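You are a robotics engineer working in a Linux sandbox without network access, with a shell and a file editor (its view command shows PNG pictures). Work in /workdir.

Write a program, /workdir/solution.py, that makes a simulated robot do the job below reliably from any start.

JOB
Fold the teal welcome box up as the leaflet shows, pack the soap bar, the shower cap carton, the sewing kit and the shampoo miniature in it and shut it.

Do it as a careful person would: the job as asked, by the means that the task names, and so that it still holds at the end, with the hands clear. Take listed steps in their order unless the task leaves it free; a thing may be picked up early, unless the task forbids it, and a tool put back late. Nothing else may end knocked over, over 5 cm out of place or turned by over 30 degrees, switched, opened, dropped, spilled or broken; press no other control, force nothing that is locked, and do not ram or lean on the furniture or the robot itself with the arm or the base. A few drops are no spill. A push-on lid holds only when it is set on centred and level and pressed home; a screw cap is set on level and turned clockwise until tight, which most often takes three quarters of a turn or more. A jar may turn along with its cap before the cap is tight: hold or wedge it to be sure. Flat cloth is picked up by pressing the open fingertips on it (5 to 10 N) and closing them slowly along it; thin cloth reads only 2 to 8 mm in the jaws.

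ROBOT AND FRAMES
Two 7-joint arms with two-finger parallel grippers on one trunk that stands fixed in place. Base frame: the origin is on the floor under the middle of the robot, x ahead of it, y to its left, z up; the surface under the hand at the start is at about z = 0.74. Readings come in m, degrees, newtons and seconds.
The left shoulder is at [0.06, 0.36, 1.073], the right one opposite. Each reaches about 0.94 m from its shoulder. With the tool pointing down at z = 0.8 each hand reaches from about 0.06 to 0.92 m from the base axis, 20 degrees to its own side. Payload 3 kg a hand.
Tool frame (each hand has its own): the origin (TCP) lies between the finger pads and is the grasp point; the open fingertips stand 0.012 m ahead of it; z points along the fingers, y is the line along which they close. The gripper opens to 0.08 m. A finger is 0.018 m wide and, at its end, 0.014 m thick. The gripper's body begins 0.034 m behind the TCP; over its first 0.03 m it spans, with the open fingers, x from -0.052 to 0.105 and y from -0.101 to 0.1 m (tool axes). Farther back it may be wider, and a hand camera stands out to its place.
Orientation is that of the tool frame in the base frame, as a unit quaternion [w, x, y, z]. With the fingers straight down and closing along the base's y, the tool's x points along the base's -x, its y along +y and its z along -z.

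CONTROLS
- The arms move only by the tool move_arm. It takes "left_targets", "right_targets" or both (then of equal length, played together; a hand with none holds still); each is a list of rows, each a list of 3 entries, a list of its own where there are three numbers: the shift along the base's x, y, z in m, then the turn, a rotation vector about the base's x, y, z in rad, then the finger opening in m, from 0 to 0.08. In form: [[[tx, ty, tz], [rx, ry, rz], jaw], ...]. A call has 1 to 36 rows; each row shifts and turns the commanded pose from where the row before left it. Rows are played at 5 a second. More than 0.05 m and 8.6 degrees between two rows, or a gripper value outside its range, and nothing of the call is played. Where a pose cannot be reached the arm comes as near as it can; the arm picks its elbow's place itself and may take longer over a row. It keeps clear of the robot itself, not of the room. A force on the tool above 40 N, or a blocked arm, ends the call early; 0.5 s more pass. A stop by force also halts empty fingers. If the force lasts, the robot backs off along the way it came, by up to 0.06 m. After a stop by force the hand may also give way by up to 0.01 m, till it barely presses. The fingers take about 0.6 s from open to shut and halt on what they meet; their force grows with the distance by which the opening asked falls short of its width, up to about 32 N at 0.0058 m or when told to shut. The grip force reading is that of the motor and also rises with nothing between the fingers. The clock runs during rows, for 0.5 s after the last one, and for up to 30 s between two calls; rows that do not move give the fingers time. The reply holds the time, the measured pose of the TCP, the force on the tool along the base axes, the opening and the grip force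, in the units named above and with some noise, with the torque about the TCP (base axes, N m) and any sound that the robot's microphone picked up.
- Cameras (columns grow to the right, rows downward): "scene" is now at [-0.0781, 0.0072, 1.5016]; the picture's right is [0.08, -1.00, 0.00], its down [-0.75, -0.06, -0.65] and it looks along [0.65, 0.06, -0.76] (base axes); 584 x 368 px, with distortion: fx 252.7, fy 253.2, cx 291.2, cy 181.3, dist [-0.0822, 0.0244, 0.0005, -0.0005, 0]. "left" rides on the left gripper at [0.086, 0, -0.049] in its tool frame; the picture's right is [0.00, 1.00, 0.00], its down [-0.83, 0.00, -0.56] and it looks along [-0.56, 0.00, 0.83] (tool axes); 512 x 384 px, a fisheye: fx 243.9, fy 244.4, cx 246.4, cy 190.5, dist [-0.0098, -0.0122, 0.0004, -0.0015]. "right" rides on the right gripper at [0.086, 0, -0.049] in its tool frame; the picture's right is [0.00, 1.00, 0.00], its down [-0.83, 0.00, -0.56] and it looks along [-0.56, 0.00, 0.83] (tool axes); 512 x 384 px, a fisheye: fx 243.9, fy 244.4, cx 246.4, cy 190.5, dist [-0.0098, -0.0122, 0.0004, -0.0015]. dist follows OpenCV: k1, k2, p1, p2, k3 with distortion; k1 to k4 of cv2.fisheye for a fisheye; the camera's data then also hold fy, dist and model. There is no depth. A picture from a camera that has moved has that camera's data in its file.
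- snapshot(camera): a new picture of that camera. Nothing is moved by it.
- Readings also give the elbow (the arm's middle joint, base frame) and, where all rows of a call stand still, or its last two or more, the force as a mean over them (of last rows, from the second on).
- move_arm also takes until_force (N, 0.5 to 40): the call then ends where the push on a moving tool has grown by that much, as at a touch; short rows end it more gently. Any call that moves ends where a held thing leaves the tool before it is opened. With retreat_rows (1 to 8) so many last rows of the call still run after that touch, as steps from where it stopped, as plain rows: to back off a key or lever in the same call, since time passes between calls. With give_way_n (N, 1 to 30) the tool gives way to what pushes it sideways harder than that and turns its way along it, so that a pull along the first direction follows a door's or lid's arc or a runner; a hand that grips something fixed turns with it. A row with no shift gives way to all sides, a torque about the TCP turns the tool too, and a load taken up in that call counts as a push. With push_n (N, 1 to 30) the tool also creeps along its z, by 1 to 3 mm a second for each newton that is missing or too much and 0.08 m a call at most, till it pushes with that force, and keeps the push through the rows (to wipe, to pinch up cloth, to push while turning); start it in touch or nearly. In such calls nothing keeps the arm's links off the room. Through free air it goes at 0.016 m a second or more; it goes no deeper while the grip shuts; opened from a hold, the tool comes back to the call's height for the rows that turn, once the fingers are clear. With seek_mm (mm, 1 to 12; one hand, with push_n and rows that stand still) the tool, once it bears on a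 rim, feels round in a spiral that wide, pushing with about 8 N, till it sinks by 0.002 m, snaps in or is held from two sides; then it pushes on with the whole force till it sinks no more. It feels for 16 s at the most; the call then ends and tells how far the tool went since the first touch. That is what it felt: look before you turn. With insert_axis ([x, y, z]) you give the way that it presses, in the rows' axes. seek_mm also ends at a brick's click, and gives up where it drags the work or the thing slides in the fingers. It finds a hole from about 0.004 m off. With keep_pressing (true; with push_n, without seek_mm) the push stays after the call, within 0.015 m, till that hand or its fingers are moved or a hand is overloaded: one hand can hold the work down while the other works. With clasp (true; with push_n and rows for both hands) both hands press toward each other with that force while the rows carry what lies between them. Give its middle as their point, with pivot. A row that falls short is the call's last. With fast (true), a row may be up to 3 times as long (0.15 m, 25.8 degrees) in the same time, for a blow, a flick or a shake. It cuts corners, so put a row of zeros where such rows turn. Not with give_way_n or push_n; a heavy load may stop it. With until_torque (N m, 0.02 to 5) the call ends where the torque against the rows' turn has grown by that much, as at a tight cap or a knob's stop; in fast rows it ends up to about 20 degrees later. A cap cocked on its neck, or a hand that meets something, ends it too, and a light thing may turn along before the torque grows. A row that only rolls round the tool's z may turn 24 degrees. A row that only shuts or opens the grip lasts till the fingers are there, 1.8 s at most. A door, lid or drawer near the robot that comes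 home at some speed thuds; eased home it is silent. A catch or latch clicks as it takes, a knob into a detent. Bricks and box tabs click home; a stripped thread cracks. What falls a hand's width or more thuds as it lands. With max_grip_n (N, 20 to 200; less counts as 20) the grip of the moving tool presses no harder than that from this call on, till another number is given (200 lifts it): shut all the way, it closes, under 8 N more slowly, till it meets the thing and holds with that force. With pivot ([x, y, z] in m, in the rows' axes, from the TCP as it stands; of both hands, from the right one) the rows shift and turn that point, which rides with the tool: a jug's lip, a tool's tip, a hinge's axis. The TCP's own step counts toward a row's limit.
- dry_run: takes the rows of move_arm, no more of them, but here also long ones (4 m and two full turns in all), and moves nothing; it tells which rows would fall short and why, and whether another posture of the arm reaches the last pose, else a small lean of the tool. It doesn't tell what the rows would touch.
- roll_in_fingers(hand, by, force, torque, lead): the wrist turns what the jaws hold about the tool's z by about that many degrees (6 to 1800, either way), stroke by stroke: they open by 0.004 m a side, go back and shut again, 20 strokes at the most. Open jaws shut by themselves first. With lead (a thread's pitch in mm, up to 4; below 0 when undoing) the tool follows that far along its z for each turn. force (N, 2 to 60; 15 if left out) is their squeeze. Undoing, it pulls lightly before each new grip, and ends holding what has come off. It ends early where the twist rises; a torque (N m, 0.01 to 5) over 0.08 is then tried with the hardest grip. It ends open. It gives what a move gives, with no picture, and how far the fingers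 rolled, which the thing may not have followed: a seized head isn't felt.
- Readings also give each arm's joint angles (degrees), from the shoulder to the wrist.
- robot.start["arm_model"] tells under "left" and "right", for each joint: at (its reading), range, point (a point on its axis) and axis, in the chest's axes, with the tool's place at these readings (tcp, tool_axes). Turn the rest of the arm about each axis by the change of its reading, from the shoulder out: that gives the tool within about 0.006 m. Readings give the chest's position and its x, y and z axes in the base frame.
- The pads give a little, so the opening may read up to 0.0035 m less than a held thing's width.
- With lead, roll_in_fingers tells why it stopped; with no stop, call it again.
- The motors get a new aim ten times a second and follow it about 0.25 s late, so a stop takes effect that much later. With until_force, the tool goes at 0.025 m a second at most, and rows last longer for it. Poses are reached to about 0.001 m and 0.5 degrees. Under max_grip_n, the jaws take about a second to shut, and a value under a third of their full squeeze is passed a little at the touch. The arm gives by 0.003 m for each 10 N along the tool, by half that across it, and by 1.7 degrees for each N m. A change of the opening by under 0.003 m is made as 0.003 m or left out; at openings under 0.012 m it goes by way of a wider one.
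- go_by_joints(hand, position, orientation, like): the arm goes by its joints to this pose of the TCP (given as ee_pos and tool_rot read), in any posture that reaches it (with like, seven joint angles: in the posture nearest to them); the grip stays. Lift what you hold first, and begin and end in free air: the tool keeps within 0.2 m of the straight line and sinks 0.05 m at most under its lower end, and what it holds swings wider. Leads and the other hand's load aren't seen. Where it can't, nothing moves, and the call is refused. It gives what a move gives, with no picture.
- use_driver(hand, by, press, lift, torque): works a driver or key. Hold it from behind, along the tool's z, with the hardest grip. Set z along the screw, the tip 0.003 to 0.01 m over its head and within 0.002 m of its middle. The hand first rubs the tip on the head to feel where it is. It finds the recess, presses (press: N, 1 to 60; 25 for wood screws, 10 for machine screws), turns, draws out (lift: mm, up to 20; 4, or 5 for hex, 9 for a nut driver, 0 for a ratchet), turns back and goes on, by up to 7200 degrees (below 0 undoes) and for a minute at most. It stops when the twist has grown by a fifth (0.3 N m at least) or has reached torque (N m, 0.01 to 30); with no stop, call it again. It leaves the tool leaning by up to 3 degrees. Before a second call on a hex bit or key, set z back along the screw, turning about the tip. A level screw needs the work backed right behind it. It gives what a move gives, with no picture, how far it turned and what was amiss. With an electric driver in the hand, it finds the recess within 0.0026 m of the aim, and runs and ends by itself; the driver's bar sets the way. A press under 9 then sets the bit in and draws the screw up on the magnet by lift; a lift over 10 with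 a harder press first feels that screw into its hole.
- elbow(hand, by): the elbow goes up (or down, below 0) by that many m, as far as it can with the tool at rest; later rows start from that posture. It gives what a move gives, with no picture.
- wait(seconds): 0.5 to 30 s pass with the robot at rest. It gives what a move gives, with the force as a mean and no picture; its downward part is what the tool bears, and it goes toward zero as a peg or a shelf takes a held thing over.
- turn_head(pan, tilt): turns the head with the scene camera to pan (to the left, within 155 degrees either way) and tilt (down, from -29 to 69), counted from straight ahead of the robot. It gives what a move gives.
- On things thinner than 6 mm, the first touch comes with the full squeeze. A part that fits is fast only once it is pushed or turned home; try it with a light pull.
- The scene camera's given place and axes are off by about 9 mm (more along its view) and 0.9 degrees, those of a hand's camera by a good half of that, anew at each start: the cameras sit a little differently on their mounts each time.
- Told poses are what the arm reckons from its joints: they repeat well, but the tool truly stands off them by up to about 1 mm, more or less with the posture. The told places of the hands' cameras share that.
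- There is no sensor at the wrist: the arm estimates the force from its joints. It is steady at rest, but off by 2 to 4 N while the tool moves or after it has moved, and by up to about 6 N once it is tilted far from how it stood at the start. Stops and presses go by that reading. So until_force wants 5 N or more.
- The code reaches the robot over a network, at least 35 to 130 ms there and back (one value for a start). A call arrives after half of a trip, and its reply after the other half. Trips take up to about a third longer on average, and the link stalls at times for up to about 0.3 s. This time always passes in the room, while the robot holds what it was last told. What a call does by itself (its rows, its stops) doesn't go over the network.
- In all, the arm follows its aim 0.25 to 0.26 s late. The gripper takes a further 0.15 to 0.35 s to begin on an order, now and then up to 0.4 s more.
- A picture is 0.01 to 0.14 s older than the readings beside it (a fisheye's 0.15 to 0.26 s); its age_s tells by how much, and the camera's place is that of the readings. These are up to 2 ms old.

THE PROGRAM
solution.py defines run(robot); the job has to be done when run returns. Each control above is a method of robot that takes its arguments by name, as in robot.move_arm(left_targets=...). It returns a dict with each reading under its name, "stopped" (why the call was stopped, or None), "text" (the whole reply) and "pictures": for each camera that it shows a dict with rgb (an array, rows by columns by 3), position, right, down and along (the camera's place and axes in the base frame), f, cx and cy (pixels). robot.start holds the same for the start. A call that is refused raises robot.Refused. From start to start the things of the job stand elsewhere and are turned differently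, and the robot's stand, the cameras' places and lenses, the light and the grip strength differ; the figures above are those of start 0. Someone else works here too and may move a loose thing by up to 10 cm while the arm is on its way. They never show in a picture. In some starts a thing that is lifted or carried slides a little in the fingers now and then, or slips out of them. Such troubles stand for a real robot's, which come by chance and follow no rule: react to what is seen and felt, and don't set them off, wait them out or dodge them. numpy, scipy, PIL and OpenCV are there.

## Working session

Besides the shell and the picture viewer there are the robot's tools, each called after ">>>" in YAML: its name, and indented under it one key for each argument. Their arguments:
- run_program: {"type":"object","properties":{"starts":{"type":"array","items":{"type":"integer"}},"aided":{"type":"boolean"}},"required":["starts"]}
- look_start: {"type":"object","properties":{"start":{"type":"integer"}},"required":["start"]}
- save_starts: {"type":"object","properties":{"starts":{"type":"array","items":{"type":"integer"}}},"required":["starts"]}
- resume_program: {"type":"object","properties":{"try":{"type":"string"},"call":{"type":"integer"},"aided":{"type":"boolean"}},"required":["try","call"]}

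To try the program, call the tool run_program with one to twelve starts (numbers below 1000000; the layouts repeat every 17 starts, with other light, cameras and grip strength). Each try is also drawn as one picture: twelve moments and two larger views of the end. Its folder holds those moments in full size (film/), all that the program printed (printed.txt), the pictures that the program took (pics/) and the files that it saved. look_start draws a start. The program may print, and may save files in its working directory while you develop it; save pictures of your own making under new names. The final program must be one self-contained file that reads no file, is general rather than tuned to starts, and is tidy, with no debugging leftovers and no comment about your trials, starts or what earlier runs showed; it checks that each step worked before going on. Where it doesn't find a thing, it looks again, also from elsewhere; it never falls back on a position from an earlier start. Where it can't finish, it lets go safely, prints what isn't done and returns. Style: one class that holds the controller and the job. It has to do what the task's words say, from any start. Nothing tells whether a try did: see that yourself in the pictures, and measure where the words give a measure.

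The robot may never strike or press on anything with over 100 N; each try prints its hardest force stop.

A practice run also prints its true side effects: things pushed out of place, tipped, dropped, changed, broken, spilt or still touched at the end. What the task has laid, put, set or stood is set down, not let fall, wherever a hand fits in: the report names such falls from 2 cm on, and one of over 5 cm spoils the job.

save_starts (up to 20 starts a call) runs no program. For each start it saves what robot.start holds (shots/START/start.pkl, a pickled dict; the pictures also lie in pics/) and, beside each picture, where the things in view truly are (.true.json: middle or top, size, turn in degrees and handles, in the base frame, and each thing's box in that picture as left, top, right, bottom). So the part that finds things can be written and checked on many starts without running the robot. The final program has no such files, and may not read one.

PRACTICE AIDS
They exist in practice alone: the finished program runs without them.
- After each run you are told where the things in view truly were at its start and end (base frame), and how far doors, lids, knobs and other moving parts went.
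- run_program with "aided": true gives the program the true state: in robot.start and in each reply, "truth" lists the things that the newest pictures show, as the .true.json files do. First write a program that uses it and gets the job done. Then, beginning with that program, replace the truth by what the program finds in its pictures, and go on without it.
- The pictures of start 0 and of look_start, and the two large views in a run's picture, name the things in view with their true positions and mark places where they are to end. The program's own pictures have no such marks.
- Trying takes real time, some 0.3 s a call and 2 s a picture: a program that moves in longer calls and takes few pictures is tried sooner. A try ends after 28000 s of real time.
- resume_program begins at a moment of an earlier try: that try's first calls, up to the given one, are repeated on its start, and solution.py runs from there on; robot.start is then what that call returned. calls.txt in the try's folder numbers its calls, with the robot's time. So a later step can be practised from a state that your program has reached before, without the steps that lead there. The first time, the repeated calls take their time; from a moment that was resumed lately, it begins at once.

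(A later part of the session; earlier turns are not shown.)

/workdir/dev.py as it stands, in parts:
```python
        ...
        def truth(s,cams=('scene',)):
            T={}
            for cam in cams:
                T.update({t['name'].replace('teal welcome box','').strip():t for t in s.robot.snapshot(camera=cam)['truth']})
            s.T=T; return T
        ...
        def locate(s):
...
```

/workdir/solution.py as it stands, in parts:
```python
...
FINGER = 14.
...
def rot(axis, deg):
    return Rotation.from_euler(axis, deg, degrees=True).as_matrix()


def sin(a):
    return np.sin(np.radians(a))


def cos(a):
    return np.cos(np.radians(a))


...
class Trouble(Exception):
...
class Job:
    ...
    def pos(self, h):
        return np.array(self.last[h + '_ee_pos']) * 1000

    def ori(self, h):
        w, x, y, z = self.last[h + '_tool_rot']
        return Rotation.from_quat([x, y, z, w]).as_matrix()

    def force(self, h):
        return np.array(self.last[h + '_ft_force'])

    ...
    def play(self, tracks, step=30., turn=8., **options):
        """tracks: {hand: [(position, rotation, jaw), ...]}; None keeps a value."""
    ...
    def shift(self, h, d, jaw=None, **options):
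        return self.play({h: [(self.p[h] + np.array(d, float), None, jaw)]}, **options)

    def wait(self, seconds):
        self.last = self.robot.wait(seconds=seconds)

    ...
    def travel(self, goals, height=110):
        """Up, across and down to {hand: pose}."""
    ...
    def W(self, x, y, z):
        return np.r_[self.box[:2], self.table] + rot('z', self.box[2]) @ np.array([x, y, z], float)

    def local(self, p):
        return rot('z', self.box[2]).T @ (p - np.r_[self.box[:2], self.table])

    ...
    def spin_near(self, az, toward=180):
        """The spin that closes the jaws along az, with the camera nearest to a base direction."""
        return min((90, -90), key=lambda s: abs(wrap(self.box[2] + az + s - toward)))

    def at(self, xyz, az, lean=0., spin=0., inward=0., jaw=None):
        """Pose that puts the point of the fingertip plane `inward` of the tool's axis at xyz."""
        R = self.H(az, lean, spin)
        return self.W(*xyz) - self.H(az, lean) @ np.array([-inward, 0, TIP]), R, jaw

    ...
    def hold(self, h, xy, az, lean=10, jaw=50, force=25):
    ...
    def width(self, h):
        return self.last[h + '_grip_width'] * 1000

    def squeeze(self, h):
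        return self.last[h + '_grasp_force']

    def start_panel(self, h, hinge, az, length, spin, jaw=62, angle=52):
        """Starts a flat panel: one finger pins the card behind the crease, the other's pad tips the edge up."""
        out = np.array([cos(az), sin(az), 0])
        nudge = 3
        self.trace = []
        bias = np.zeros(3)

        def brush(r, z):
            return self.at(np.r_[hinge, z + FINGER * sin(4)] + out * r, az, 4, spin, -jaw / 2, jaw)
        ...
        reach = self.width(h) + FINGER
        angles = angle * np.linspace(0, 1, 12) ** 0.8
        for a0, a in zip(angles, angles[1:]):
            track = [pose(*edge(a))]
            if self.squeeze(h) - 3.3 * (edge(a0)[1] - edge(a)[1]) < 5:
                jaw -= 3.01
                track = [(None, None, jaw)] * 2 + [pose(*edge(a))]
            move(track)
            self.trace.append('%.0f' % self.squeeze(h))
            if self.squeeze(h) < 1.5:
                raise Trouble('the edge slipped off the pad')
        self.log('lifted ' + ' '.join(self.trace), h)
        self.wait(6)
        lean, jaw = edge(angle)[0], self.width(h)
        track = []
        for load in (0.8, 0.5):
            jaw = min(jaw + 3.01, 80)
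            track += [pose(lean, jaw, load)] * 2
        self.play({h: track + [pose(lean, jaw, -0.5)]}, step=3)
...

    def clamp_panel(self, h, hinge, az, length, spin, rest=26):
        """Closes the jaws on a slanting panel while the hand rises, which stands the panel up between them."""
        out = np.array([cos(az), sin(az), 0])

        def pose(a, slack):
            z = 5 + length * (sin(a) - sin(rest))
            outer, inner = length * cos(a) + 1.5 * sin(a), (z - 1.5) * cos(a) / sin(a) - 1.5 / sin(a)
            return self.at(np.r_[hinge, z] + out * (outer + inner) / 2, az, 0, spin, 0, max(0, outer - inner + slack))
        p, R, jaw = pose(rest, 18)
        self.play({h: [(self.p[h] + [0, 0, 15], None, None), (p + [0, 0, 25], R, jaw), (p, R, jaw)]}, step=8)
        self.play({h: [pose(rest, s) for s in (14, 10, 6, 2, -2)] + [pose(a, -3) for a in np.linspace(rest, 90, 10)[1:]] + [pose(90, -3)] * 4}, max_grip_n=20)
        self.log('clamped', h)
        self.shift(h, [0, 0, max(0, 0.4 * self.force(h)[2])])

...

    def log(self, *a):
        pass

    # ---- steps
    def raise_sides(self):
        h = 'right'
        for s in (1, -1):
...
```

```bash
cd /workdir && python3 - <<'EOF'
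s=open('solution.py').read()
s=s.replace("""            self.trace.append('%.0f' % self.squeeze(h))
""","""            self.trace.append('%.0f' % self.squeeze(h))
            self.probe(h, a)
""")
s=s.replace("""    def log(self, *a):
        pass
""","""    def log(self, *a):
        pass

    def probe(self, *a):
        pass
""")
open('solution.py','w').write(s)
EOF
cat > exp.py <<'EOF'
j.n0=137
j.locate(); j.watch=('FW','WT','IW')
h='left'; az=-90; spin=j.spin_near(az)
def probe(h,a):
    T=j.truth(); g=lambda n:T[n]['now'] if n in T else np.nan
    a1,a2,a3=g('front wall'),g('wall top'),g('inner wall')
    piv=j.local(np.array(T['wall top']['pivot'])*1000)
    th=a1+a2+a3
    e=np.array([100.2+6.9*cos(a1+a2)+38.9*cos(th),1.5+41*sin(a1)+6.9*sin(a1+a2)+38.9*sin(th)])
    R=j.ori(h); y=R[:,1]*np.sign(R[:,1]@(j.W(0,-1,0)-j.W(0,0,0)))
    B=j.local(j.pos(h)+R[:,2]*11.7+y*j.width(h)/2); A=j.local(j.pos(h)+R[:,2]*11.7-y*(j.width(h)/2+14))
    d=np.array([-B[1],B[2]])-e
    print('t%.1f a%.0f'%(j.last['time_s'],a),a1,a2,a3,'piv',piv[1:],'B-e along %.1f normal %.1f'%(d@[cos(th),sin(th)],d@[-sin(th),cos(th)]),'heel',A[1:],'g%.0f w%.1f'%(j.squeeze(h),j.width(h)),(rot('z',j.box[2]).T@j.force(h))[1:])
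j.probe=probe
j.travel({'right':j.at((0,200,130),90,10)})
j.start_panel(h,np.array([0,-100.2]),az,45.8,spin,jaw=60)
j.shift(h,[0,0,60]); j.log('kinked',h)
EOF
```

```text
(no output)
```

>>> resume_program:
  try: "029_start9"
  call: 137
  aided: true

```text
start 9: the program ran to its end; ended at 305 s after 29 calls; force stops 0; side effects: welcome box front is still touched; picture: runs/033_start9/film.png
truly, at the start (base frame, m): teal welcome box middle [0.556, -0.142, 0.741], turned -161.0 degrees; soap bar middle [0.689, 0.364, 0.752], turned -16.0 degrees; teal welcome box inside top [0.556, -0.143, 0.743], turned -161.0 degrees; shower cap carton middle [0.778, 0.333, 0.752], turned -25.0 degrees; sewing kit middle [0.662, 0.285, 0.752], turned -23.0 degrees; shampoo miniature middle [0.748, 0.254, 0.752], turned -14.0 degrees; teal welcome box back wall middle [0.582, -0.217, 0.741], turned to -0.0 degrees (shut 90.0, open 0.0); teal welcome box left side middle [0.666, -0.103, 0.741], turned to 0.0 degrees (shut 90.0, open 0.0); teal welcome box front wall middle [0.53, -0.066, 0.741], turned to -0.0 degrees (shut 90.0, open 0.0); teal welcome box left back ear middle [0.692, -0.178, 0.741], turned to 0.0 degrees (shut 90.0, open 0.0); teal welcome box lid middle [0.606, -0.287, 0.741], turned to -0.0 degrees (shut 90.0, open 0.0); teal welcome box right side middle [0.445, -0.18, 0.741], turned to 0.0 degrees (shut 90.0, open 0.0); teal welcome box right back ear middle [0.471, -0.255, 0.741], turned to 0.0 degrees (shut 90.0, open 0.0); teal welcome box wall top middle [0.522, -0.044, 0.741], turned to 0.0 degrees (shut 90.0, open 0.0); teal welcome box left lid wing middle [0.708, -0.255, 0.741], turned to 0.0 degrees (shut 90.0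, open 0.0); teal welcome box left front ear middle [0.64, -0.026, 0.741], turned to -0.0 degrees (shut 90.0, open 0.0)
truly, at the end (base frame, m): teal welcome box middle [0.515, -0.194, 0.742], turned 169.0 degrees; teal welcome box inside top [0.514, -0.196, 0.743], turned 169.0 degrees; teal welcome box wall top middle [0.534, -0.092, 0.742], turned to 8.5 degrees (shut 90.0, open 0.0); teal welcome box inner wall middle [0.538, -0.07, 0.745], turned to -1.3 degrees (shut 90.0, open 0.0); teal welcome box front wall middle [0.529, -0.116, 0.741], turned to -0.0 degrees (shut 90.0, open 0.0); teal welcome box right front ear middle [0.448, -0.12, 0.769], turned to 79.8 degrees (shut 90.0, open 0.0); teal welcome box left front ear middle [0.604, -0.15, 0.769], turned to 80.8 degrees (shut 90.0, open 0.0); teal welcome box lid flap middle [0.474, -0.415, 0.742], turned to -0.0 degrees (shut 90.0, open 0.0); teal welcome box right side middle [0.413, -0.175, 0.761], turned to 70.8 degrees (shut 90.0, open 0.0); teal welcome box left side middle [0.616, -0.213, 0.761], turned to 71.2 degrees (shut 90.0, open 0.0); teal welcome box lid middle [0.486, -0.346, 0.742], turned to 0.0 degrees (shut 90.0, open 0.0); teal welcome box right back ear middle [0.425, -0.235, 0.768], turned to 86.9 degrees (shut 90.0, open 0.0); teal welcome box left back ear middle [0.584, -0.265, 0.768], turned to 86.2 degrees (shut 90.0, open 0.0); teal welcome box right lid wing middle [0.381, -0.329, 0.742], turned to 0.0 degrees (shut 90.0, open 0.0); teal welcome box left lid wing middle [0.591, -0.368, 0.742], turned to 0.2 degrees (shut 90.0, open 0.0); teal welcome box back wall middle [0.5, -0.273, 0.742], turned to -0.0 degrees (shut 90.0, open 0.0)
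truly, parts that move: teal welcome box back wall turns from 90 (shut) to 0 (open) degrees: -0 at the start, -0 to -0 on the way, -0 at the end; teal welcome box left side turns from 90 (shut) to 0 (open) degrees: 0 at the start, 0 to 71.2 on the way, 71.2 at the end; teal welcome box front wall turns from 90 (shut) to 0 (open) degrees: -0 at the start, -0 to -0 on the way, -0 at the end; teal welcome box left back ear turns from 90 (shut) to 0 (open) degrees: 0 at the start, 0 to 86.2 on the way, 86.2 at the end; teal welcome box lid turns from 90 (shut) to 0 (open) degrees: -0 at the start, -0 to 0.1 on the way, 0 at the end; teal welcome box right side turns from 90 (shut) to 0 (open) degrees: 0 at the start, 0 to 70.8 on the way, 70.8 at the end; teal welcome box right back ear turns from 90 (shut) to 0 (open) degrees: 0 at the start, 0 to 86.9 on the way, 86.9 at the end; teal welcome box wall top turns from 90 (shut) to 0 (open) degrees: 0 at the start, 0 to 28 on the way, 8.5 at the end
```

```bash
cd /workdir && cat log.txt
```

```text
#138 locate | 515,-190,742,169,0 LS=71 lfe=81 rfe=80 lbe=86 ?
#146 squeezed L [  -0.2 -114.9    1.4] F[ 0.9 -3.7 18.6] w59.5 g7 | 515,-194,742,169,0 RS=71 ?
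t284.5 a8 -0.0 3.5 3.0 piv [-98.8   0.6] B-e along -1.3 normal -0.8 heel [-71.4   2.2] g7 w59.2 [-2.6 16.4]
t285.8 a13 -0.0 6.2 5.4 piv [-98.8   0.6] B-e along -1.6 normal -0.6 heel [-71.1   1.8] g6 w58.9 [-4.8 16.3]
t292.3 a18 -0.0 8.1 7.7 piv [-98.8   0.6] B-e along -1.8 normal -0.5 heel [-71.4   1.3] g14 w58.3 [-6.1 17.7]
t293.4 a23 -0.0 10.4 10.4 piv [-98.8   0.6] B-e along -2.1 normal -0.0 heel [-71.2   1.3] g12 w57.7 [-3.3 20. ]
t294.5 a28 -0.0 12.8 12.3 piv [-98.8   0.6] B-e along -2.3 normal 0.1 heel [-71.   1.] g10 w57.3 [-7.1 21.3]
t295.6 a32 -0.0 16.0 14.4 piv [-98.8   0.6] B-e along -1.8 normal 0.4 heel [-71.4   1.5] g9 w56.4 [-6.3 19.9]
t296.8 a36 -0.0 19.5 14.4 piv [-98.8   0.6] B-e along -1.7 normal 0.4 heel [-71.7   1.1] g6 w55.8 [-6.1 23.4]
t303.1 a40 -0.0 24.3 14.6 piv [-98.8   0.6] B-e along -1.9 normal 0.8 heel [-71.5   1.6] g12 w54.6 [-5.4 22.6]
t304.2 a44 -0.0 28.0 14.6 piv [-98.8   0.6] B-e along -1.9 normal 0.8 heel [-71.6   1.5] g9 w53.9 [-5.9 24.4]
t305.3 a48 -0.0 8.5 -1.3 piv [-98.8   0.6] B-e along -14.3 normal 25.2 heel [-72.   1.] g0 w49.6 [-0.9 18.4]
Trouble('the edge slipped off the pad') [('<module>', 16), ('start_panel', 204)] ['7', '6', '14', '12', '10', '9', '6', '12', '9', '0']
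end #166 305.3
```

```bash
cd /workdir && python3 - <<'EOF'
s=open('solution.py').read()
a=s.index("    def start_panel(")
b=s.index("    def clamp_panel(")
new='''    def start_panel(self, h, hinge, az, length, spin, jaw=62, stages=((0, 32), (9, 58)), least=6):
        """Starts a flat panel: one finger pins the card behind the crease, the other's pad tips the edge up.

        The first stage only leaves a slight kink, so that the pad can take a deeper hold for the next."""
        out = np.array([cos(az), sin(az), 0])
        nudge = 3
        self.trace = []
        bias = np.array([0., 0, -7])

        def brush(r, z):
            return self.at(np.r_[hinge, z + FINGER * sin(4)] + out * r, az, 4, spin, -jaw / 2, jaw)

        def pose(lean, width, load=1.):
            p, R, _ = self.at(np.r_[hinge, 3 + level] - out * heel, az, lean, spin, width / 2 + FINGER)
            return p + load * bias, R, jaw

        def edge(a):
            r = reach - length * (cos(rest) - cos(a)) + sin(a - rest)
            z = length * (sin(a) - sin(rest)) - 1.2 - 0.5 * cos(a)
            return -np.degrees(np.arctan2(z, r)), np.hypot(r, z) - FINGER

        def move(track, gain=0.2):
            if not self.play({h: track}, step=2, turn=1.5):
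                raise Trouble('the pinning finger was stopped')
            miss = self.force(h) - rot('z', self.box[2]) @ (4 * out + [0, 0, 22])
            bias[:] += np.clip(gain * miss * [0.6, 0.6, 1], -3, 3)

        def dwell(lean, width):
            return [pose(lean + d, width) for d in (0.1, -0.1, 0.1, 0)]

        self.travel({h: brush(length + 7, 4)})
        self.play({h: [brush(length + 7, -2.5)]}, step=2)
        level = self.pos(h)[2] - brush(0, 0)[0][2]
        self.play({h: [brush(length + 7, level + 1), brush(length + 1, level + 0.7), brush(length - nudge, level + 0.7)]}, step=2)
        self.box[:2] = self.W(*(-nudge * out))[:2]
        heel = jaw + FINGER - length
        move([pose(2.5, jaw, 0), pose(1.8, jaw)], 0.35)
        for rest, angle in stages:
            for _ in range(4):
                move([pose(1.8, self.width(h) - 1)], 0.35)
                jaw -= 3.01
                move(dwell(1.8, self.width(h) - 1))
                if self.squeeze(h) > least:
                    break
            self.log('squeezed', h)
            reach = self.width(h) + FINGER
            angles = rest + (angle - rest) * np.linspace(0, 1, int((angle - rest) / 5) + 2) ** 0.8
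            for a0, a in zip(angles, angles[1:]):
                track = [pose(*edge(a))]
                if self.squeeze(h) - 3.3 * (edge(a0)[1] - edge(a)[1]) < least:
                    jaw -= 3.01
                    track = dwell(*edge(a0))[:3] + [pose(*edge(a))]
                move(track)
                self.trace.append('%.0f' % self.squeeze(h))
                self.probe(h, a)
                if self.squeeze(h) < 1.5:
                    raise Trouble('the edge slipped off the pad')
            self.wait(10)
            self.log('lifted ' + ' '.join(self.trace), h)
            lean, width = edge(angle)
            jaw = width + 1
            track = dwell(lean, width)
            jaw = max(reach - FINGER + 2, jaw + 3.01)
            move(track + dwell(0.7 * lean, jaw) + [pose(1.8, jaw)])
            self.log('released', h)
        self.play({h: [pose(1.8, jaw, -0.5)]}, step=3)

'''
s=s[:a]+new+s[b:]
open('solution.py','w').write(s)
e=open('exp.py').read().replace('jaw=60)','jaw=60,least=8)')
open('exp.py','w').write(e)
EOF
```

```text
(no output)
```

>>> resume_program:
  try: "029_start9"
  call: 137
  aided: true

```text
start 9: the program ran to its end; ended at 323 s after 40 calls; force stops 0; side effects: welcome box front is still touched; welcome box inner is still touched; picture: runs/034_start9/film.png
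truly, at the start (base frame, m): teal welcome box middle [0.556, -0.142, 0.741], turned -161.0 degrees; soap bar middle [0.689, 0.364, 0.752], turned -16.0 degrees; teal welcome box inside top [0.556, -0.143, 0.743], turned -161.0 degrees; shower cap carton middle [0.778, 0.333, 0.752], turned -25.0 degrees; sewing kit middle [0.662, 0.285, 0.752], turned -23.0 degrees; shampoo miniature middle [0.748, 0.254, 0.752], turned -14.0 degrees; teal welcome box back wall middle [0.582, -0.217, 0.741], turned to -0.0 degrees (shut 90.0, open 0.0); teal welcome box left side middle [0.666, -0.103, 0.741], turned to 0.0 degrees (shut 90.0, open 0.0); teal welcome box front wall middle [0.53, -0.066, 0.741], turned to -0.0 degrees (shut 90.0, open 0.0); teal welcome box left back ear middle [0.692, -0.178, 0.741], turned to 0.0 degrees (shut 90.0, open 0.0); teal welcome box lid middle [0.606, -0.287, 0.741], turned to -0.0 degrees (shut 90.0, open 0.0); teal welcome box right side middle [0.445, -0.18, 0.741], turned to 0.0 degrees (shut 90.0, open 0.0); teal welcome box right back ear middle [0.471, -0.255, 0.741], turned to 0.0 degrees (shut 90.0, open 0.0); teal welcome box wall top middle [0.522, -0.044, 0.741], turned to 0.0 degrees (shut 90.0, open 0.0); teal welcome box left lid wing middle [0.708, -0.255, 0.741], turned to 0.0 degrees (shut 90.0, open 0.0); teal welcome box left front ear middle [0.64, -0.026, 0.741], turned to -0.0 degrees (shut 90.0, open 0.0)
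truly, at the end (base frame, m): teal welcome box middle [0.514, -0.205, 0.742], turned 169.0 degrees; soap bar middle [0.689, 0.364, 0.752], turned -16.0 degrees; teal welcome box inside top [0.514, -0.207, 0.743], turned 169.0 degrees; teal welcome box inner wall middle [0.538, -0.081, 0.746], turned to 5.1 degrees (shut 90.0, open 0.0); teal welcome box wall top middle [0.534, -0.103, 0.742], turned to 5.6 degrees (shut 90.0, open 0.0); teal welcome box front wall middle [0.529, -0.127, 0.741], turned to -0.1 degrees (shut 90.0, open 0.0); teal welcome box right front ear middle [0.448, -0.131, 0.769], turned to 79.7 degrees (shut 90.0, open 0.0); teal welcome box left front ear middle [0.603, -0.161, 0.769], turned to 80.6 degrees (shut 90.0, open 0.0); teal welcome box lid middle [0.486, -0.357, 0.742], turned to 0.0 degrees (shut 90.0, open 0.0); teal welcome box lid flap middle [0.472, -0.426, 0.742], turned to -0.0 degrees (shut 90.0, open 0.0); teal welcome box right side middle [0.413, -0.186, 0.761], turned to 70.8 degrees (shut 90.0, open 0.0); teal welcome box left side middle [0.616, -0.225, 0.761], turned to 71.2 degrees (shut 90.0, open 0.0); teal welcome box back wall middle [0.499, -0.284, 0.742], turned to -0.0 degrees (shut 90.0, open 0.0); teal welcome box right lid wing middle [0.38, -0.339, 0.742], turned to 0.0 degrees (shut 90.0, open 0.0); teal welcome box left lid wing middle [0.59, -0.379, 0.742], turned to 0.2 degrees (shut 90.0, open 0.0); teal welcome box right back ear middle [0.424, -0.246, 0.768], turned to 86.8 degrees (shut 90.0, open 0.0)
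truly, parts that move: teal welcome box back wall turns from 90 (shut) to 0 (open) degrees: -0 at the start, -0 to -0 on the way, -0 at the end; teal welcome box left side turns from 90 (shut) to 0 (open) degrees: 0 at the start, 0 to 71.2 on the way, 71.2 at the end; teal welcome box front wall turns from 90 (shut) to 0 (open) degrees: -0 at the start, -0.1 to -0 on the way, -0.1 at the end; teal welcome box left back ear turns from 90 (shut) to 0 (open) degrees: 0 at the start, 0 to 86.2 on the way, 86.2 at the end; teal welcome box lid turns from 90 (shut) to 0 (open) degrees: -0 at the start, -0 to 0.1 on the way, 0 at the end; teal welcome box right side turns from 90 (shut) to 0 (open) degrees: 0 at the start, 0 to 70.8 on the way, 70.8 at the end; teal welcome box right back ear turns from 90 (shut) to 0 (open) degrees: 0 at the start, 0 to 86.8 on the way, 86.8 at the end; teal welcome box wall top turns from 90 (shut) to 0 (open) degrees: 0 at the start, 0 to 15.4 on the way, 5.6 at the end
```

```bash
cd /workdir && cat log.txt
```

```text
#138 locate | 515,-190,742,169,0 LS=71 lfe=81 rfe=80 lbe=86 ?
#148 squeezed L [  -1.  -115.7    1.6] F[ 1.1 -6.  21.1] w58.0 g14 | 515,-194,742,169,0 RS=71 ?
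t286.6 a7 -0.0 3.0 2.6 piv [-99.    0.6] B-e along -1.4 normal -0.8 heel [-72.9   2.5] g12 w57.7 [-7.4 19.6]
t287.9 a12 -0.0 5.3 4.7 piv [-98.    0.6] B-e along -2.5 normal -0.7 heel [-72.    1.9] g11 w57.3 [-5.  16.7]
t289.0 a16 -0.0 7.6 7.0 piv [-98.    0.6] B-e along -2.4 normal -0.6 heel [-71.8   1.5] g11 w57.3 [-4.7 18.4]
t290.1 a20 -0.0 9.4 8.9 piv [-98.    0.6] B-e along -2.5 normal -0.3 heel [-71.8   1.1] g10 w57.0 [-5.8 20.5]
t291.3 a24 -0.0 11.5 10.8 piv [-98.    0.6] B-e along -2.6 normal -0.0 heel [-71.9   1. ] g9 w56.4 [-6.5 20.8]
t293.0 a28 -0.0 13.5 13.6 piv [-98.    0.6] B-e along -2.4 normal -0.1 heel [-72.4   1.3] g15 w55.5 [-6.9 20.5]
t294.1 a32 -0.0 15.4 15.3 piv [-98.    0.6] B-e along -2.5 normal 0.3 heel [-72.3   1.2] g14 w54.9 [-5.6 22.3]
#164 lifted 12 11 11 10 9 15 14 L [  -1.  -111.7   13.9] F[ 0.4 -4.9 22.3] w54.6 g13 | 515,-195,742,169,0 WT=15 IW=15 ?
#166 released L [  -1.8 -115.8    1.5] F[-1.8 -0.  22.8] w59.2 g0 | 514,-207,742,169,0 WT=2 IW=2 ?
#175 squeezed L [  -1.6 -112.     1.6] F[ 0.2 -4.7 20.4] w48.4 g0 | 514,-205,742,169,0  ?
t322.4 a17 -0.1 5.6 5.1 piv [-88.    0.6] B-e along -12.4 normal -1.9 heel [-73.9   2.2] g1 w45.6 [-6.1 17.4]
Trouble('the edge slipped off the pad') [('<module>', 16), ('start_panel', 211)] ['12', '11', '11', '10', '9', '15', '14', '1']
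end #177 322.4
```

```bash
cd /workdir && python3 - <<'EOF'
s=open('solution.py').read()
s=s.replace("""            track = dwell(lean, width)
            jaw = max(reach - FINGER + 2, jaw + 3.01)
            move(track + dwell(0.7 * lean, jaw) + [pose(1.8, jaw)])
""","""            move(dwell(lean, width)); self.probe(h, -1)
            jaw = max(reach - FINGER + 2, jaw + 3.01)
            move(dwell(0.7 * lean, jaw)); self.probe(h, -2)
            move([pose(4, jaw)]); self.probe(h, -3)
            move([pose(1.8, jaw)]); self.probe(h, -4)
""")
s=s.replace("""                self.probe(h, a)
""","""                if rest: self.probe(h, a)
""")
open('solution.py','w').write(s)
EOF
```

```text
(no output)
```

>>> resume_program:
  try: "029_start9"
  call: 137
  aided: true

```text
start 9: the program ran to its end; ended at 334 s after 52 calls; force stops 0; side effects: welcome box roll is still touched; picture: runs/035_start9/film.png
truly, at the start (base frame, m): teal welcome box middle [0.556, -0.142, 0.741], turned -161.0 degrees; soap bar middle [0.689, 0.364, 0.752], turned -16.0 degrees; teal welcome box inside top [0.556, -0.143, 0.743], turned -161.0 degrees; shower cap carton middle [0.778, 0.333, 0.752], turned -25.0 degrees; sewing kit middle [0.662, 0.285, 0.752], turned -23.0 degrees; shampoo miniature middle [0.748, 0.254, 0.752], turned -14.0 degrees; teal welcome box back wall middle [0.582, -0.217, 0.741], turned to -0.0 degrees (shut 90.0, open 0.0); teal welcome box left side middle [0.666, -0.103, 0.741], turned to 0.0 degrees (shut 90.0, open 0.0); teal welcome box front wall middle [0.53, -0.066, 0.741], turned to -0.0 degrees (shut 90.0, open 0.0); teal welcome box left back ear middle [0.692, -0.178, 0.741], turned to 0.0 degrees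 (shut 90.0, open 0.0); teal welcome box lid middle [0.606, -0.287, 0.741], turned to -0.0 degrees (shut 90.0, open 0.0); teal welcome box right side middle [0.445, -0.18, 0.741], turned to 0.0 degrees (shut 90.0, open 0.0); teal welcome box right back ear middle [0.471, -0.255, 0.741], turned to 0.0 degrees (shut 90.0, open 0.0); teal welcome box wall top middle [0.522, -0.044, 0.741], turned to 0.0 degrees (shut 90.0, open 0.0); teal welcome box left lid wing middle [0.708, -0.255, 0.741], turned to 0.0 degrees (shut 90.0, open 0.0); teal welcome box left front ear middle [0.64, -0.026, 0.741], turned to -0.0 degrees (shut 90.0, open 0.0)
truly, at the end (base frame, m): teal welcome box middle [0.511, -0.216, 0.742], turned 170.0 degrees; teal welcome box inside top [0.511, -0.218, 0.743], turned 170.0 degrees; teal welcome box inner wall middle [0.534, -0.091, 0.743], turned to 0.1 degrees (shut 90.0, open 0.0); teal welcome box wall top middle [0.529, -0.114, 0.742], turned to 3.1 degrees (shut 90.0, open 0.0); teal welcome box front wall middle [0.525, -0.138, 0.742], turned to -0.8 degrees (shut 90.0, open 0.0); teal welcome box right front ear middle [0.444, -0.143, 0.77], turned to 79.5 degrees (shut 90.0, open 0.0); teal welcome box left front ear middle [0.6, -0.171, 0.769], turned to 80.5 degrees (shut 90.0, open 0.0); teal welcome box lid middle [0.484, -0.368, 0.742], turned to 0.0 degrees (shut 90.0, open 0.0); teal welcome box lid flap middle [0.472, -0.437, 0.742], turned to -0.0 degrees (shut 90.0, open 0.0); teal welcome box left side middle [0.613, -0.234, 0.761], turned to 71.2 degrees (shut 90.0, open 0.0); teal welcome box right side middle [0.41, -0.198, 0.761], turned to 70.8 degrees (shut 90.0, open 0.0); teal welcome box back wall middle [0.497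, -0.295, 0.742], turned to -0.0 degrees (shut 90.0, open 0.0); teal welcome box right lid wing middle [0.379, -0.352, 0.742], turned to 0.0 degrees (shut 90.0, open 0.0); teal welcome box left lid wing middle [0.589, -0.389, 0.742], turned to 0.2 degrees (shut 90.0, open 0.0); teal welcome box right back ear middle [0.421, -0.258, 0.769], turned to 86.6 degrees (shut 90.0, open 0.0); teal welcome box left back ear middle [0.581, -0.287, 0.769], turned to 85.9 degrees (shut 90.0, open 0.0)
truly, parts that move: teal welcome box back wall turns from 90 (shut) to 0 (open) degrees: -0 at the start, -0 to -0 on the way, -0 at the end; teal welcome box left side turns from 90 (shut) to 0 (open) degrees: 0 at the start, 0 to 71.2 on the way, 71.2 at the end; teal welcome box front wall turns from 90 (shut) to 0 (open) degrees: -0 at the start, -0.8 to -0 on the way, -0.8 at the end; teal welcome box left back ear turns from 90 (shut) to 0 (open) degrees: 0 at the start, 0 to 86.2 on the way, 85.9 at the end; teal welcome box lid turns from 90 (shut) to 0 (open) degrees: -0 at the start, -0 to 0.1 on the way, 0 at the end; teal welcome box right side turns from 90 (shut) to 0 (open) degrees: 0 at the start, 0 to 70.8 on the way, 70.8 at the end; teal welcome box right back ear turns from 90 (shut) to 0 (open) degrees: 0 at the start, 0 to 86.6 on the way, 86.6 at the end; teal welcome box wall top turns from 90 (shut) to 0 (open) degrees: 0 at the start, 0 to 19.5 on the way, 3.1 at the end
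```

```bash
cd /workdir && cat log.txt
```

```text
#138 locate | 515,-190,742,169,0 LS=71 lfe=81 rfe=80 lbe=86 ?
#148 squeezed L [  -0.1 -116.2    1.7] F[ 2.5 -8.2 22.4] w56.7 g10 | 515,-194,742,169,0 RS=71 ?
#157 lifted 9 8 14 13 12 11 9 L [  -0.  -112.3   13.8] F[-1.4 -6.  20.9] w54.2 g8 | 515,-195,742,169,0 WT=16 IW=14 ?
t307.3 a-1 -0.0 2.9 -1.1 piv [-91.9   0.6] B-e along -8.0 normal 18.8 heel [-73.4   0.8] g0 w53.3 [-4.5 21. ]
t309.4 a-2 -0.0 2.9 -1.1 piv [-91.9   0.6] B-e along -2.7 normal 12.9 heel [-73.1   1.1] g0 w57.3 [-2.7 21.2]
t312.5 a-3 -0.0 2.9 -1.1 piv [-91.9   0.6] B-e along -1.0 normal -2.4 heel [-72.8   3.6] g0 w58.3 [-0.4 30.3]
t313.6 a-4 -0.0 2.9 -1.1 piv [-91.9   0.6] B-e along -1.0 normal -2.5 heel [-72.8   3.1] g0 w58.3 [-2.  23.3]
#166 released L [  -0.5 -115.9    1.6] F[-0.3 -2.  23.3] w58.3 g0 | 514,-202,742,169,0 WT=3 IW=-1 ?
#175 squeezed L [  -0.5 -113.5    1.7] F[ 1.6 -5.6 22.4] w50.5 g12 | 514,-200,742,169,0  ?
t324.4 a17 -0.0 6.4 1.9 piv [-92.9   0.6] B-e along -7.3 normal -1.4 heel [-74.4   2.3] g11 w50.2 [-5.7 16. ]
t325.7 a23 -0.0 9.0 4.5 piv [-92.9   0.6] B-e along -7.7 normal -0.6 heel [-74.1   1.6] g10 w49.9 [-8.6 20.3]
t327.6 a28 -0.0 11.5 7.2 piv [-92.9   0.6] B-e along -7.6 normal -0.2 heel [-74.7   1.3] g16 w49.0 [-6.1 19.4]
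t328.9 a33 -0.0 14.2 10.0 piv [-92.9   0.6] B-e along -7.6 normal 0.6 heel [-74.3   1.3] g14 w48.7 [-7.9 21.3]
t330.2 a37 -0.0 16.6 12.3 piv [-92.9   0.6] B-e along -7.4 normal 1.0 heel [-74.6   1.3] g13 w48.0 [-6.9 22.9]
t331.5 a42 -0.0 19.5 14.1 piv [-92.9   0.6] B-e along -7.2 normal 1.8 heel [-74.6   1.3] g11 w47.4 [-6.9 21.8]
t333.4 a46 -0.8 3.1 0.1 piv [-76.4   0.6] B-e along -18.5 normal 21.1 heel [-78.4   1.7] g0 w38.7 [-3.8 20.9]
Trouble('the edge slipped off the pad') [('<module>', 16), ('start_panel', 211)] ['9', '8', '14', '13', '12', '11', '9', '11', '10', '16', '14', '13', '11', '0']
end #189 333.4
```

```bash
cd /workdir && python3 - <<'EOF'
s=open('solution.py').read()
a=s.index("    def start_panel(")
b=s.index("    def clamp_panel(")
new='''    def start_panel(self, h, hinge, az, length, spin, jaw=62, angle=52, push=4, least=5):
        """Starts a flat panel: one finger pins the card behind the crease, the other's pad tips the edge up."""
        out = np.array([cos(az), sin(az), 0])
        nudge = 3
        self.trace = []
        bias = np.array([0., 0, -7])

        def brush(r, z):
            return self.at(np.r_[hinge, z + FINGER * sin(4)] + out * r, az, 4, spin, -jaw / 2, jaw)

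        def pose(lean, width, load=1.):
            p, R, _ = self.at(np.r_[hinge, 3 + level] - out * heel, az, lean, spin, width / 2 + FINGER)
            return p + load * bias, R, jaw

        def edge(a):
            r, z = reach - length * (1 - cos(a)) + sin(a), length * sin(a) - 1.2 - 0.5 * cos(a)
            return -np.degrees(np.arctan2(z, r)), np.hypot(r, z) - FINGER

        def move(track, gain=0.2):
            if not self.play({h: track}, step=2, turn=1.5):
                raise Trouble('the pinning finger was stopped')
            miss = self.force(h) - rot('z', self.box[2]) @ (push * out + [0, 0, 22])
            bias[:] += np.clip(gain * miss * [0.6, 0.6, 1], -3, 3)

        def dwell(lean, width, load=1.):
            return [pose(lean + d, width, load) for d in (0.1, -0.1, 0.1, 0)]

        self.travel({h: brush(length + 7, 4)})
        self.play({h: [brush(length + 7, -2.5)]}, step=2)
        level = self.pos(h)[2] - brush(0, 0)[0][2]
        self.play({h: [brush(length + 7, level + 1), brush(length + 1, level + 0.7), brush(length - nudge, level + 0.7)]}, step=2)
        if push > 5:
            nudge = 0
        self.box[:2] = self.W(*(-nudge * out))[:2]
        heel = jaw + FINGER - length
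        move([pose(2.5, jaw, 0), pose(1.8, jaw)], 0.35)
        for _ in range(3):
            move([pose(1.8, self.width(h) - 1)], 0.35)
            jaw -= 3.01
            move(dwell(1.8, self.width(h) - 1))
            if self.squeeze(h) > least + 1:
                break
        self.log('squeezed', h)
        reach = self.width(h) + FINGER
        angles = angle * np.linspace(0, 1, 12) ** 0.8
        for a0, a in zip(angles, angles[1:]):
            track = [pose(*edge(a))]
            if self.squeeze(h) - 2.5 * (edge(a0)[1] - edge(a)[1]) < least:
                jaw -= 3.01
                track = dwell(*edge(a0))[:3] + track
            move(track)
            self.trace.append('%.0f' % self.squeeze(h))
            self.probe(h, a)
            if self.squeeze(h) < 1.5:
                raise Trouble('the edge slipped off the pad')
        self.log('lifted ' + ' '.join(self.trace), h)
        self.wait(6)
        lean, jaw = edge(angle)[0], self.width(h)
        track = []
        for load in (0.8, 0.5):
            jaw = min(jaw + 3.01, 80)
            track += dwell(lean, jaw, load)
        self.play({h: track + [pose(lean, jaw, -0.5)]}, step=3)
        self.log('released', h)

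'''
s=s[:a]+new+s[b:]
open('solution.py','w').write(s)
e=open('exp.py').read()
e=e.replace("j.travel({'right':j.at((0,200,130),90,10)})","j.travel({h:j.at((0,-160,100),az,2,spin,0,66),'right':j.at((0,110,100),90,30)})\nj.hold('right',(0,92),90,lean=30,jaw=70,force=26)\nj.locate()")
e=e.replace('jaw=60,least=8)','jaw=60,angle=58,push=10,least=5)').replace("e=np.array([100.2+","e=np.array([-piv[1]+")
open('exp.py','w').write(e)
EOF
```

```text
(no output)
```

>>> resume_program:
  try: "029_start9"
  call: 137
  aided: true

```text
start 9: the program ran to its end; ended at 300 s after 26 calls; force stops 0; side effects: welcome box front is still touched; welcome box back is still touched; picture: runs/036_start9/film.png
truly, at the start (base frame, m): teal welcome box middle [0.556, -0.142, 0.741], turned -161.0 degrees; soap bar middle [0.689, 0.364, 0.752], turned -16.0 degrees; teal welcome box inside top [0.556, -0.143, 0.743], turned -161.0 degrees; shower cap carton middle [0.778, 0.333, 0.752], turned -25.0 degrees; sewing kit middle [0.662, 0.285, 0.752], turned -23.0 degrees; shampoo miniature middle [0.748, 0.254, 0.752], turned -14.0 degrees; teal welcome box back wall middle [0.582, -0.217, 0.741], turned to -0.0 degrees (shut 90.0, open 0.0); teal welcome box left side middle [0.666, -0.103, 0.741], turned to 0.0 degrees (shut 90.0, open 0.0); teal welcome box front wall middle [0.53, -0.066, 0.741], turned to -0.0 degrees (shut 90.0, open 0.0); teal welcome box left back ear middle [0.692, -0.178, 0.741], turned to 0.0 degrees (shut 90.0, open 0.0); teal welcome box lid middle [0.606, -0.287, 0.741], turned to -0.0 degrees (shut 90.0, open 0.0); teal welcome box right side middle [0.445, -0.18, 0.741], turned to 0.0 degrees (shut 90.0, open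 0.0); teal welcome box right back ear middle [0.471, -0.255, 0.741], turned to 0.0 degrees (shut 90.0, open 0.0); teal welcome box wall top middle [0.522, -0.044, 0.741], turned to 0.0 degrees (shut 90.0, open 0.0); teal welcome box left lid wing middle [0.708, -0.255, 0.741], turned to 0.0 degrees (shut 90.0, open 0.0); teal welcome box left front ear middle [0.64, -0.026, 0.741], turned to -0.0 degrees (shut 90.0, open 0.0)
truly, at the end (base frame, m): teal welcome box middle [0.515, -0.192, 0.741], turned 169.0 degrees; teal welcome box inside top [0.515, -0.194, 0.743], turned 169.0 degrees; sewing kit middle [0.662, 0.285, 0.752], turned -23.0 degrees; shampoo miniature middle [0.748, 0.254, 0.752], turned -14.0 degrees; teal welcome box back wall middle [0.501, -0.271, 0.741], turned to -0.0 degrees (shut 90.0, open 0.0); teal welcome box wall top middle [0.534, -0.09, 0.741], turned to 0.2 degrees (shut 90.0, open 0.0); teal welcome box inner wall middle [0.539, -0.067, 0.742], turned to 0.0 degrees (shut 90.0, open 0.0); teal welcome box front wall middle [0.53, -0.114, 0.741], turned to -0.0 degrees (shut 90.0, open 0.0); teal welcome box lid middle [0.487, -0.344, 0.742], turned to 0.3 degrees (shut 90.0, open 0.0); teal welcome box right back ear middle [0.425, -0.233, 0.768], turned to 86.9 degrees (shut 90.0, open 0.0); teal welcome box left back ear middle [0.584, -0.263, 0.768], turned to 86.2 degrees (shut 90.0, open 0.0); teal welcome box right front ear middle [0.448, -0.118, 0.769], turned to 79.8 degrees (shut 90.0, open 0.0); teal welcome box left front ear middle [0.604, -0.148, 0.769], turned to 80.8 degrees (shut 90.0, open 0.0); teal welcome box right lid wing middle [0.381, -0.326, 0.742], turned to 0.0 degrees (shut 90.0, open 0.0); teal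 welcome box left lid wing middle [0.592, -0.366, 0.742], turned to 0.2 degrees (shut 90.0, open 0.0); teal welcome box lid flap middle [0.474, -0.413, 0.742], turned to -0.0 degrees (shut 90.0, open 0.0)
truly, parts that move: teal welcome box back wall turns from 90 (shut) to 0 (open) degrees: -0 at the start, -0.1 to -0 on the way, -0 at the end; teal welcome box left side turns from 90 (shut) to 0 (open) degrees: 0 at the start, 0 to 71.2 on the way, 71.2 at the end; teal welcome box front wall turns from 90 (shut) to 0 (open) degrees: -0 at the start, -0 to -0 on the way, -0 at the end; teal welcome box left back ear turns from 90 (shut) to 0 (open) degrees: 0 at the start, 0 to 86.2 on the way, 86.2 at the end; teal welcome box lid turns from 90 (shut) to 0 (open) degrees: -0 at the start, -0 to 0.3 on the way, 0.3 at the end; teal welcome box right side turns from 90 (shut) to 0 (open) degrees: 0 at the start, 0 to 70.8 on the way, 70.8 at the end; teal welcome box right back ear turns from 90 (shut) to 0 (open) degrees: 0 at the start, 0 to 86.9 on the way, 86.9 at the end; teal welcome box wall top turns from 90 (shut) to 0 (open) degrees: 0 at the start, 0 to 13.9 on the way, 0.2 at the end
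```

```bash
cd /workdir && cat log.txt
```

```text
#138 locate | 515,-190,742,169,0 LS=71 lfe=81 rfe=80 lbe=86 ?
#144 locate | 515,-190,742,169,0 RS=71 rbe=87 ?FW
#151 squeezed L [   0.2 -115.5    1.6] F[  4.3 -10.1  21.7] w59.8 g8 | 515,-190,741,169,0  ?
t290.7 a9 -0.0 3.8 3.4 piv [-99.7   0.6] B-e along -0.3 normal -0.9 heel [-71.6   2.3] g8 w59.5 [-8.8 18. ]
t292.0 a15 -0.0 6.9 6.2 piv [-99.7   0.6] B-e along -0.5 normal -1.1 heel [-71.5   1.6] g6 w59.2 [-11.6  16.5]
t293.9 a21 -0.0 9.5 8.9 piv [-99.7   0.6] B-e along -0.3 normal -0.8 heel [-71.6   1.2] g5 w58.9 [-9.6 19.4]
t295.9 a26 -0.0 11.3 10.7 piv [-98.7   0.6] B-e along -0.0 normal -0.8 heel [-77.    0.9] g4 w52.7 [-16.   20.9]
t297.8 a31 -0.0 13.9 13.0 piv [-98.7   0.6] B-e along -0.2 normal -0.7 heel [-77.    0.9] g2 w52.1 [-13.   20.1]
t299.7 a36 -0.0 0.2 0.0 piv [-97.7   0.6] B-e along -6.1 normal 19.7 heel [-82.5   0.8] g0 w44.6 [-15.7  21.9]
Trouble('the edge slipped off the pad') [('<module>', 18), ('start_panel', 209)] ['8', '6', '5', '4', '2', '0']
end #163 299.7
```

```bash
cd /workdir && sed -n '145,166p' runs/036_start9/calls.txt | cut -c1-260; python3 - <<'EOF'
import pickle
d=pickle.load(open('/workdir/shots/9/start.pkl','rb'))
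print(d.keys()); print(d['text'][:1500])
EOF
```

```text
145 281.4 s move_arm
146 282.8 s move_arm
147 285.0 s move_arm
148 286.8 s move_arm
149 287.8 s move_arm
150 289.2 s move_arm
151 289.3 s snapshot
152 290.7 s move_arm
153 290.8 s snapshot
154 292.0 s move_arm
155 292.1 s snapshot
156 293.9 s move_arm
157 294.1 s snapshot
158 295.9 s move_arm
159 296.0 s snapshot
160 297.8 s move_arm
161 297.9 s snapshot
162 299.7 s move_arm
163 299.8 s snapshot
dict_keys(['stopped', 'text', 'time_s', 'left_ee_pos', 'left_tool_rot', 'left_ft_force', 'left_ft_torque', 'left_grip_width', 'left_grasp_force', 'left_joint angles', 'left_elbow', 'right_ee_pos', 'right_tool_rot', 'right_ft_force', 'right_ft_torque', 'right_grip_width', 'right_grasp_force', 'right_joint angles', 'right_elbow', 'chest position', 'chest axes', 'head pan, tilt', 'pictures', 'arm_model'])
time_s: 0.0
left_ee_pos: [0.4708, 0.3424, 1.0765]
left_tool_rot: [0.0, 0.0, 1.0, 0.0]
left_ft_force: [-0.1, 0.0, -0.1]
left_ft_torque: [-0.01, -0.02, -0.02]
left_grip_width: 0.08
left_grasp_force: 0.0
left_joint angles: [1.7, -24.0, 0.6, 142.7, 0.3, 61.4, 2.2]
left_elbow: [0.007, 0.361, 1.3951]
right_ee_pos: [0.5759, -0.1722, 1.0398]
right_tool_rot: [0.0, 0.0, 1.0, 0.0]
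right_ft_force: [-0.2, -0.4, 0.0]
right_ft_torque: [0.04, -0.02, 0.01]
right_grip_width: 0.08
right_grasp_force: 0.0
right_joint angles: [15.4, 2.1, 4.6, 120.8, -0.2, 57.1, 20.2]
right_elbow: [0.148, -0.3292, 1.3857]
chest position: [-0.0001, -0.0, 1.073]
chest axes: [[1.0, -0.0002, 0.0], [0.0002, 1.0, 0.0], [0.0, 0.0, 1.0]]
head pan, tilt: [4.1, 47.3]
```

```bash
cd /workdir && python3 - <<'EOF'
s=open('solution.py').read()
s=s.replace("""            track = [pose(*edge(a))]
            if self.squeeze(h) - 2.5""","""            track = []
            if self.squeeze(h) - 2.5""").replace("""dwell(*edge(a0))[:3] + track
            move(track)""","""dwell(*edge(a0))[:3]
            move(track + [pose(*edge(a))])""")
open('solution.py','w').write(s)
EOF
```

```text
(no output)
```

>>> resume_program:
  try: "029_start9"
  call: 137
  aided: true

```text
start 9: the program ran to its end; ended at 315 s after 41 calls; force stops 0; side effects: welcome box back is still touched; picture: runs/037_start9/film.png
truly, at the start (base frame, m): teal welcome box middle [0.556, -0.142, 0.741], turned -161.0 degrees; soap bar middle [0.689, 0.364, 0.752], turned -16.0 degrees; teal welcome box inside top [0.556, -0.143, 0.743], turned -161.0 degrees; shower cap carton middle [0.778, 0.333, 0.752], turned -25.0 degrees; sewing kit middle [0.662, 0.285, 0.752], turned -23.0 degrees; shampoo miniature middle [0.748, 0.254, 0.752], turned -14.0 degrees; teal welcome box back wall middle [0.582, -0.217, 0.741], turned to -0.0 degrees (shut 90.0, open 0.0); teal welcome box left side middle [0.666, -0.103, 0.741], turned to 0.0 degrees (shut 90.0, open 0.0); teal welcome box front wall middle [0.53, -0.066, 0.741], turned to -0.0 degrees (shut 90.0, open 0.0); teal welcome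 box left back ear middle [0.692, -0.178, 0.741], turned to 0.0 degrees (shut 90.0, open 0.0); teal welcome box lid middle [0.606, -0.287, 0.741], turned to -0.0 degrees (shut 90.0, open 0.0); teal welcome box right side middle [0.445, -0.18, 0.741], turned to 0.0 degrees (shut 90.0, open 0.0); teal welcome box right back ear middle [0.471, -0.255, 0.741], turned to 0.0 degrees (shut 90.0, open 0.0); teal welcome box wall top middle [0.522, -0.044, 0.741], turned to 0.0 degrees (shut 90.0, open 0.0); teal welcome box left lid wing middle [0.708, -0.255, 0.741], turned to 0.0 degrees (shut 90.0, open 0.0); teal welcome box left front ear middle [0.64, -0.026, 0.741], turned to -0.0 degrees (shut 90.0, open 0.0)
truly, at the end (base frame, m): teal welcome box middle [0.516, -0.191, 0.742], turned 169.0 degrees; teal welcome box inside top [0.515, -0.192, 0.743], turned 169.0 degrees; sewing kit middle [0.662, 0.285, 0.752], turned -23.0 degrees; shampoo miniature middle [0.748, 0.254, 0.752], turned -14.0 degrees; teal welcome box back wall middle [0.501, -0.269, 0.741], turned to -0.0 degrees (shut 90.0, open 0.0); teal welcome box lid middle [0.487, -0.342, 0.742], turned to 0.1 degrees (shut 90.0, open 0.0); teal welcome box right back ear middle [0.425, -0.232, 0.768], turned to 86.9 degrees (shut 90.0, open 0.0); teal welcome box left back ear middle [0.585, -0.262, 0.768], turned to 86.2 degrees (shut 90.0, open 0.0); teal welcome box inner wall middle [0.539, -0.066, 0.747], turned to 7.8 degrees (shut 90.0, open 0.0); teal welcome box wall top middle [0.535, -0.089, 0.742], turned to 6.8 degrees (shut 90.0, open 0.0); teal welcome box front wall middle [0.53, -0.112, 0.742], turned to -0.0 degrees (shut 90.0, open 0.0); teal welcome box right front ear middle [0.449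, -0.117, 0.769], turned to 79.8 degrees (shut 90.0, open 0.0); teal welcome box left front ear middle [0.604, -0.146, 0.769], turned to 80.8 degrees (shut 90.0, open 0.0); teal welcome box right lid wing middle [0.382, -0.325, 0.742], turned to 0.0 degrees (shut 90.0, open 0.0); teal welcome box left lid wing middle [0.592, -0.364, 0.742], turned to 0.2 degrees (shut 90.0, open 0.0); teal welcome box lid flap middle [0.474, -0.411, 0.742], turned to -0.0 degrees (shut 90.0, open 0.0)
truly, parts that move: teal welcome box back wall turns from 90 (shut) to 0 (open) degrees: -0 at the start, -0 to -0 on the way, -0 at the end; teal welcome box left side turns from 90 (shut) to 0 (open) degrees: 0 at the start, 0 to 71.2 on the way, 71.2 at the end; teal welcome box front wall turns from 90 (shut) to 0 (open) degrees: -0 at the start, -0 to -0 on the way, -0 at the end; teal welcome box left back ear turns from 90 (shut) to 0 (open) degrees: 0 at the start, 0 to 86.2 on the way, 86.2 at the end; teal welcome box lid turns from 90 (shut) to 0 (open) degrees: -0 at the start, -0 to 0.1 on the way, 0.1 at the end; teal welcome box right side turns from 90 (shut) to 0 (open) degrees: 0 at the start, 0 to 0 on the way, 0 at the end; teal welcome box right back ear turns from 90 (shut) to 0 (open) degrees: 0 at the start, 0 to 86.9 on the way, 86.9 at the end; teal welcome box wall top turns from 90 (shut) to 0 (open) degrees: 0 at the start, 0 to 20.2 on the way, 6.8 at the end
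```

```bash
cd /workdir && cat log.txt
```

```text
#138 locate | 515,-190,742,169,0 LS=71 lfe=81 rfe=80 lbe=86 ?
#143 locate | 515,-190,742,169,0 rbe=87 ?
#150 squeezed L [   0.1 -115.6    1.7] F[ 4.2 -9.4 21.8] w60.1 g9 | 516,-190,741,169,0  ?
t289.7 a9 -0.0 3.8 3.4 piv [-99.8   0.6] B-e along -0.2 normal -1.1 heel [-71.8   2.1] g7 w59.5 [-7.6 16.4]
t291.0 a15 -0.0 6.7 6.1 piv [-99.8   0.6] B-e along -0.4 normal -0.9 heel [-71.7   1.6] g6 w59.2 [-9.4 17.4]
t292.9 a21 -0.0 9.3 9.2 piv [-99.8   0.6] B-e along -0.5 normal -0.9 heel [-71.8   1.3] g14 w58.6 [-9.6 18.1]
t294.3 a26 -0.0 12.1 12.3 piv [-99.8   0.6] B-e along -0.4 normal -0.7 heel [-71.9   1.2] g12 w58.0 [-9.1 21.1]
t295.6 a31 -0.0 14.8 14.7 piv [-99.8   0.6] B-e along -0.6 normal -0.6 heel [-71.8   1.3] g10 w57.3 [-12.2  21.5]
t296.9 a36 -0.0 19.8 14.9 piv [-99.8   0.6] B-e along -0.7 normal -0.5 heel [-71.8   1.2] g7 w56.4 [-13.   22.7]
t298.8 a40 -0.0 20.2 21.2 piv [-99.8   0.6] B-e along -0.9 normal -0.8 heel [-72.6   1.6] g12 w54.2 [-10.5  22.4]
t300.0 a45 -0.0 20.2 21.8 piv [-99.8   0.6] B-e along -0.9 normal -0.7 heel [-72.5   1.5] g12 w54.2 [-9.  22.3]
t301.1 a49 -0.0 20.2 21.8 piv [-99.8   0.6] B-e along -0.9 normal -0.7 heel [-72.5   1.5] g12 w54.2 [-9.  22.3]
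t302.2 a54 -0.0 20.2 21.8 piv [-99.8   0.6] B-e along -0.9 normal -0.7 heel [-72.5   1.5] g12 w54.2 [-9.1 22.3]
t303.3 a58 -0.0 20.2 21.8 piv [-99.8   0.6] B-e along -0.9 normal -0.7 heel [-72.5   1.5] g12 w54.2 [-9.  22.3]
#173 lifted 7 6 14 12 10 7 12 12 12 12 12 L [   0.1 -110.2   18. ] F[-1.2 -9.  22.3] w54.2 g12 | 516,-190,741,169,0 WT=20 IW=22 ?
#176 released L [   0.1 -115.    28.4] F[-1.3 -0.1  1.2] w59.8 g0 | 516,-191,742,169,0 WT=7 IW=8 ?
#178 kinked L [   0.7 -115.5   88.5] F[-0.6 -0.6 -0.2] w59.8 g0 | 516,-191,742,169,0  ?
end #178 314.8
```

```bash
cd /workdir && cat > exp.py <<'EOF'
j.n0=178
j.locate(); j.watch=('FW','WT','IW')
h='left'; az=-90; spin=j.spin_near(az)
u=lambda t:np.array([cos(t),sin(t)])
def face(a,b,s):
    b2=b/2 if b<30 else min(b-15,90)
    return np.array([0,1.5])+41*u(a)+6.9*u(a+b2)+s*u(a+b)+1.5*u(a+b-90)
def P(q,lean,inward,w): return j.at((0,-59.2-q[0],q[1]),az,lean,spin,inward,w)
def back(a,b,lean,w,gap=0,ov=7):
    q=face(a,b,38.9)-ov*u(max(90,a+b))+gap*u(a)
    return P(q,lean,w/2+14,w)
def pad(b,lean,clear=0,a=90,s=18,shut=0):
    q=face(a,b,s); w=(1.5+clear-q[0])/cos(lean)
    p=P(q,lean,w/2,w); return p[0],p[1],max(0,w-shut)
j.travel({h:back(0,15,6,0,8)})
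for a,b,lean,w in [(0,16,6,0),(6,28,6,0),(14,38,8,0),(26,44,8,0),(40,48,10,28),(55,50,12,28),(72,52,14,28),(88,55,15,28),(91,72,15,28)]:
    j.play({h:[back(a,b,lean,w,-3)]},step=3); j.log('%d,%d'%(a,b),h)
j.robot.snapshot(camera='left')
for b,lean,c in [(90,15,2),(105,14,2),(120,12,0),(135,9,0),(150,6,0),(165,3,0),(180,0,0)]:
    ok=j.play({h:[pad(b,lean,c)]},step=2,max_grip_n=20); j.log('%d'%b,h)
    if not ok: break
j.robot.snapshot(camera='left')
EOF
```

```text
(no output)
```

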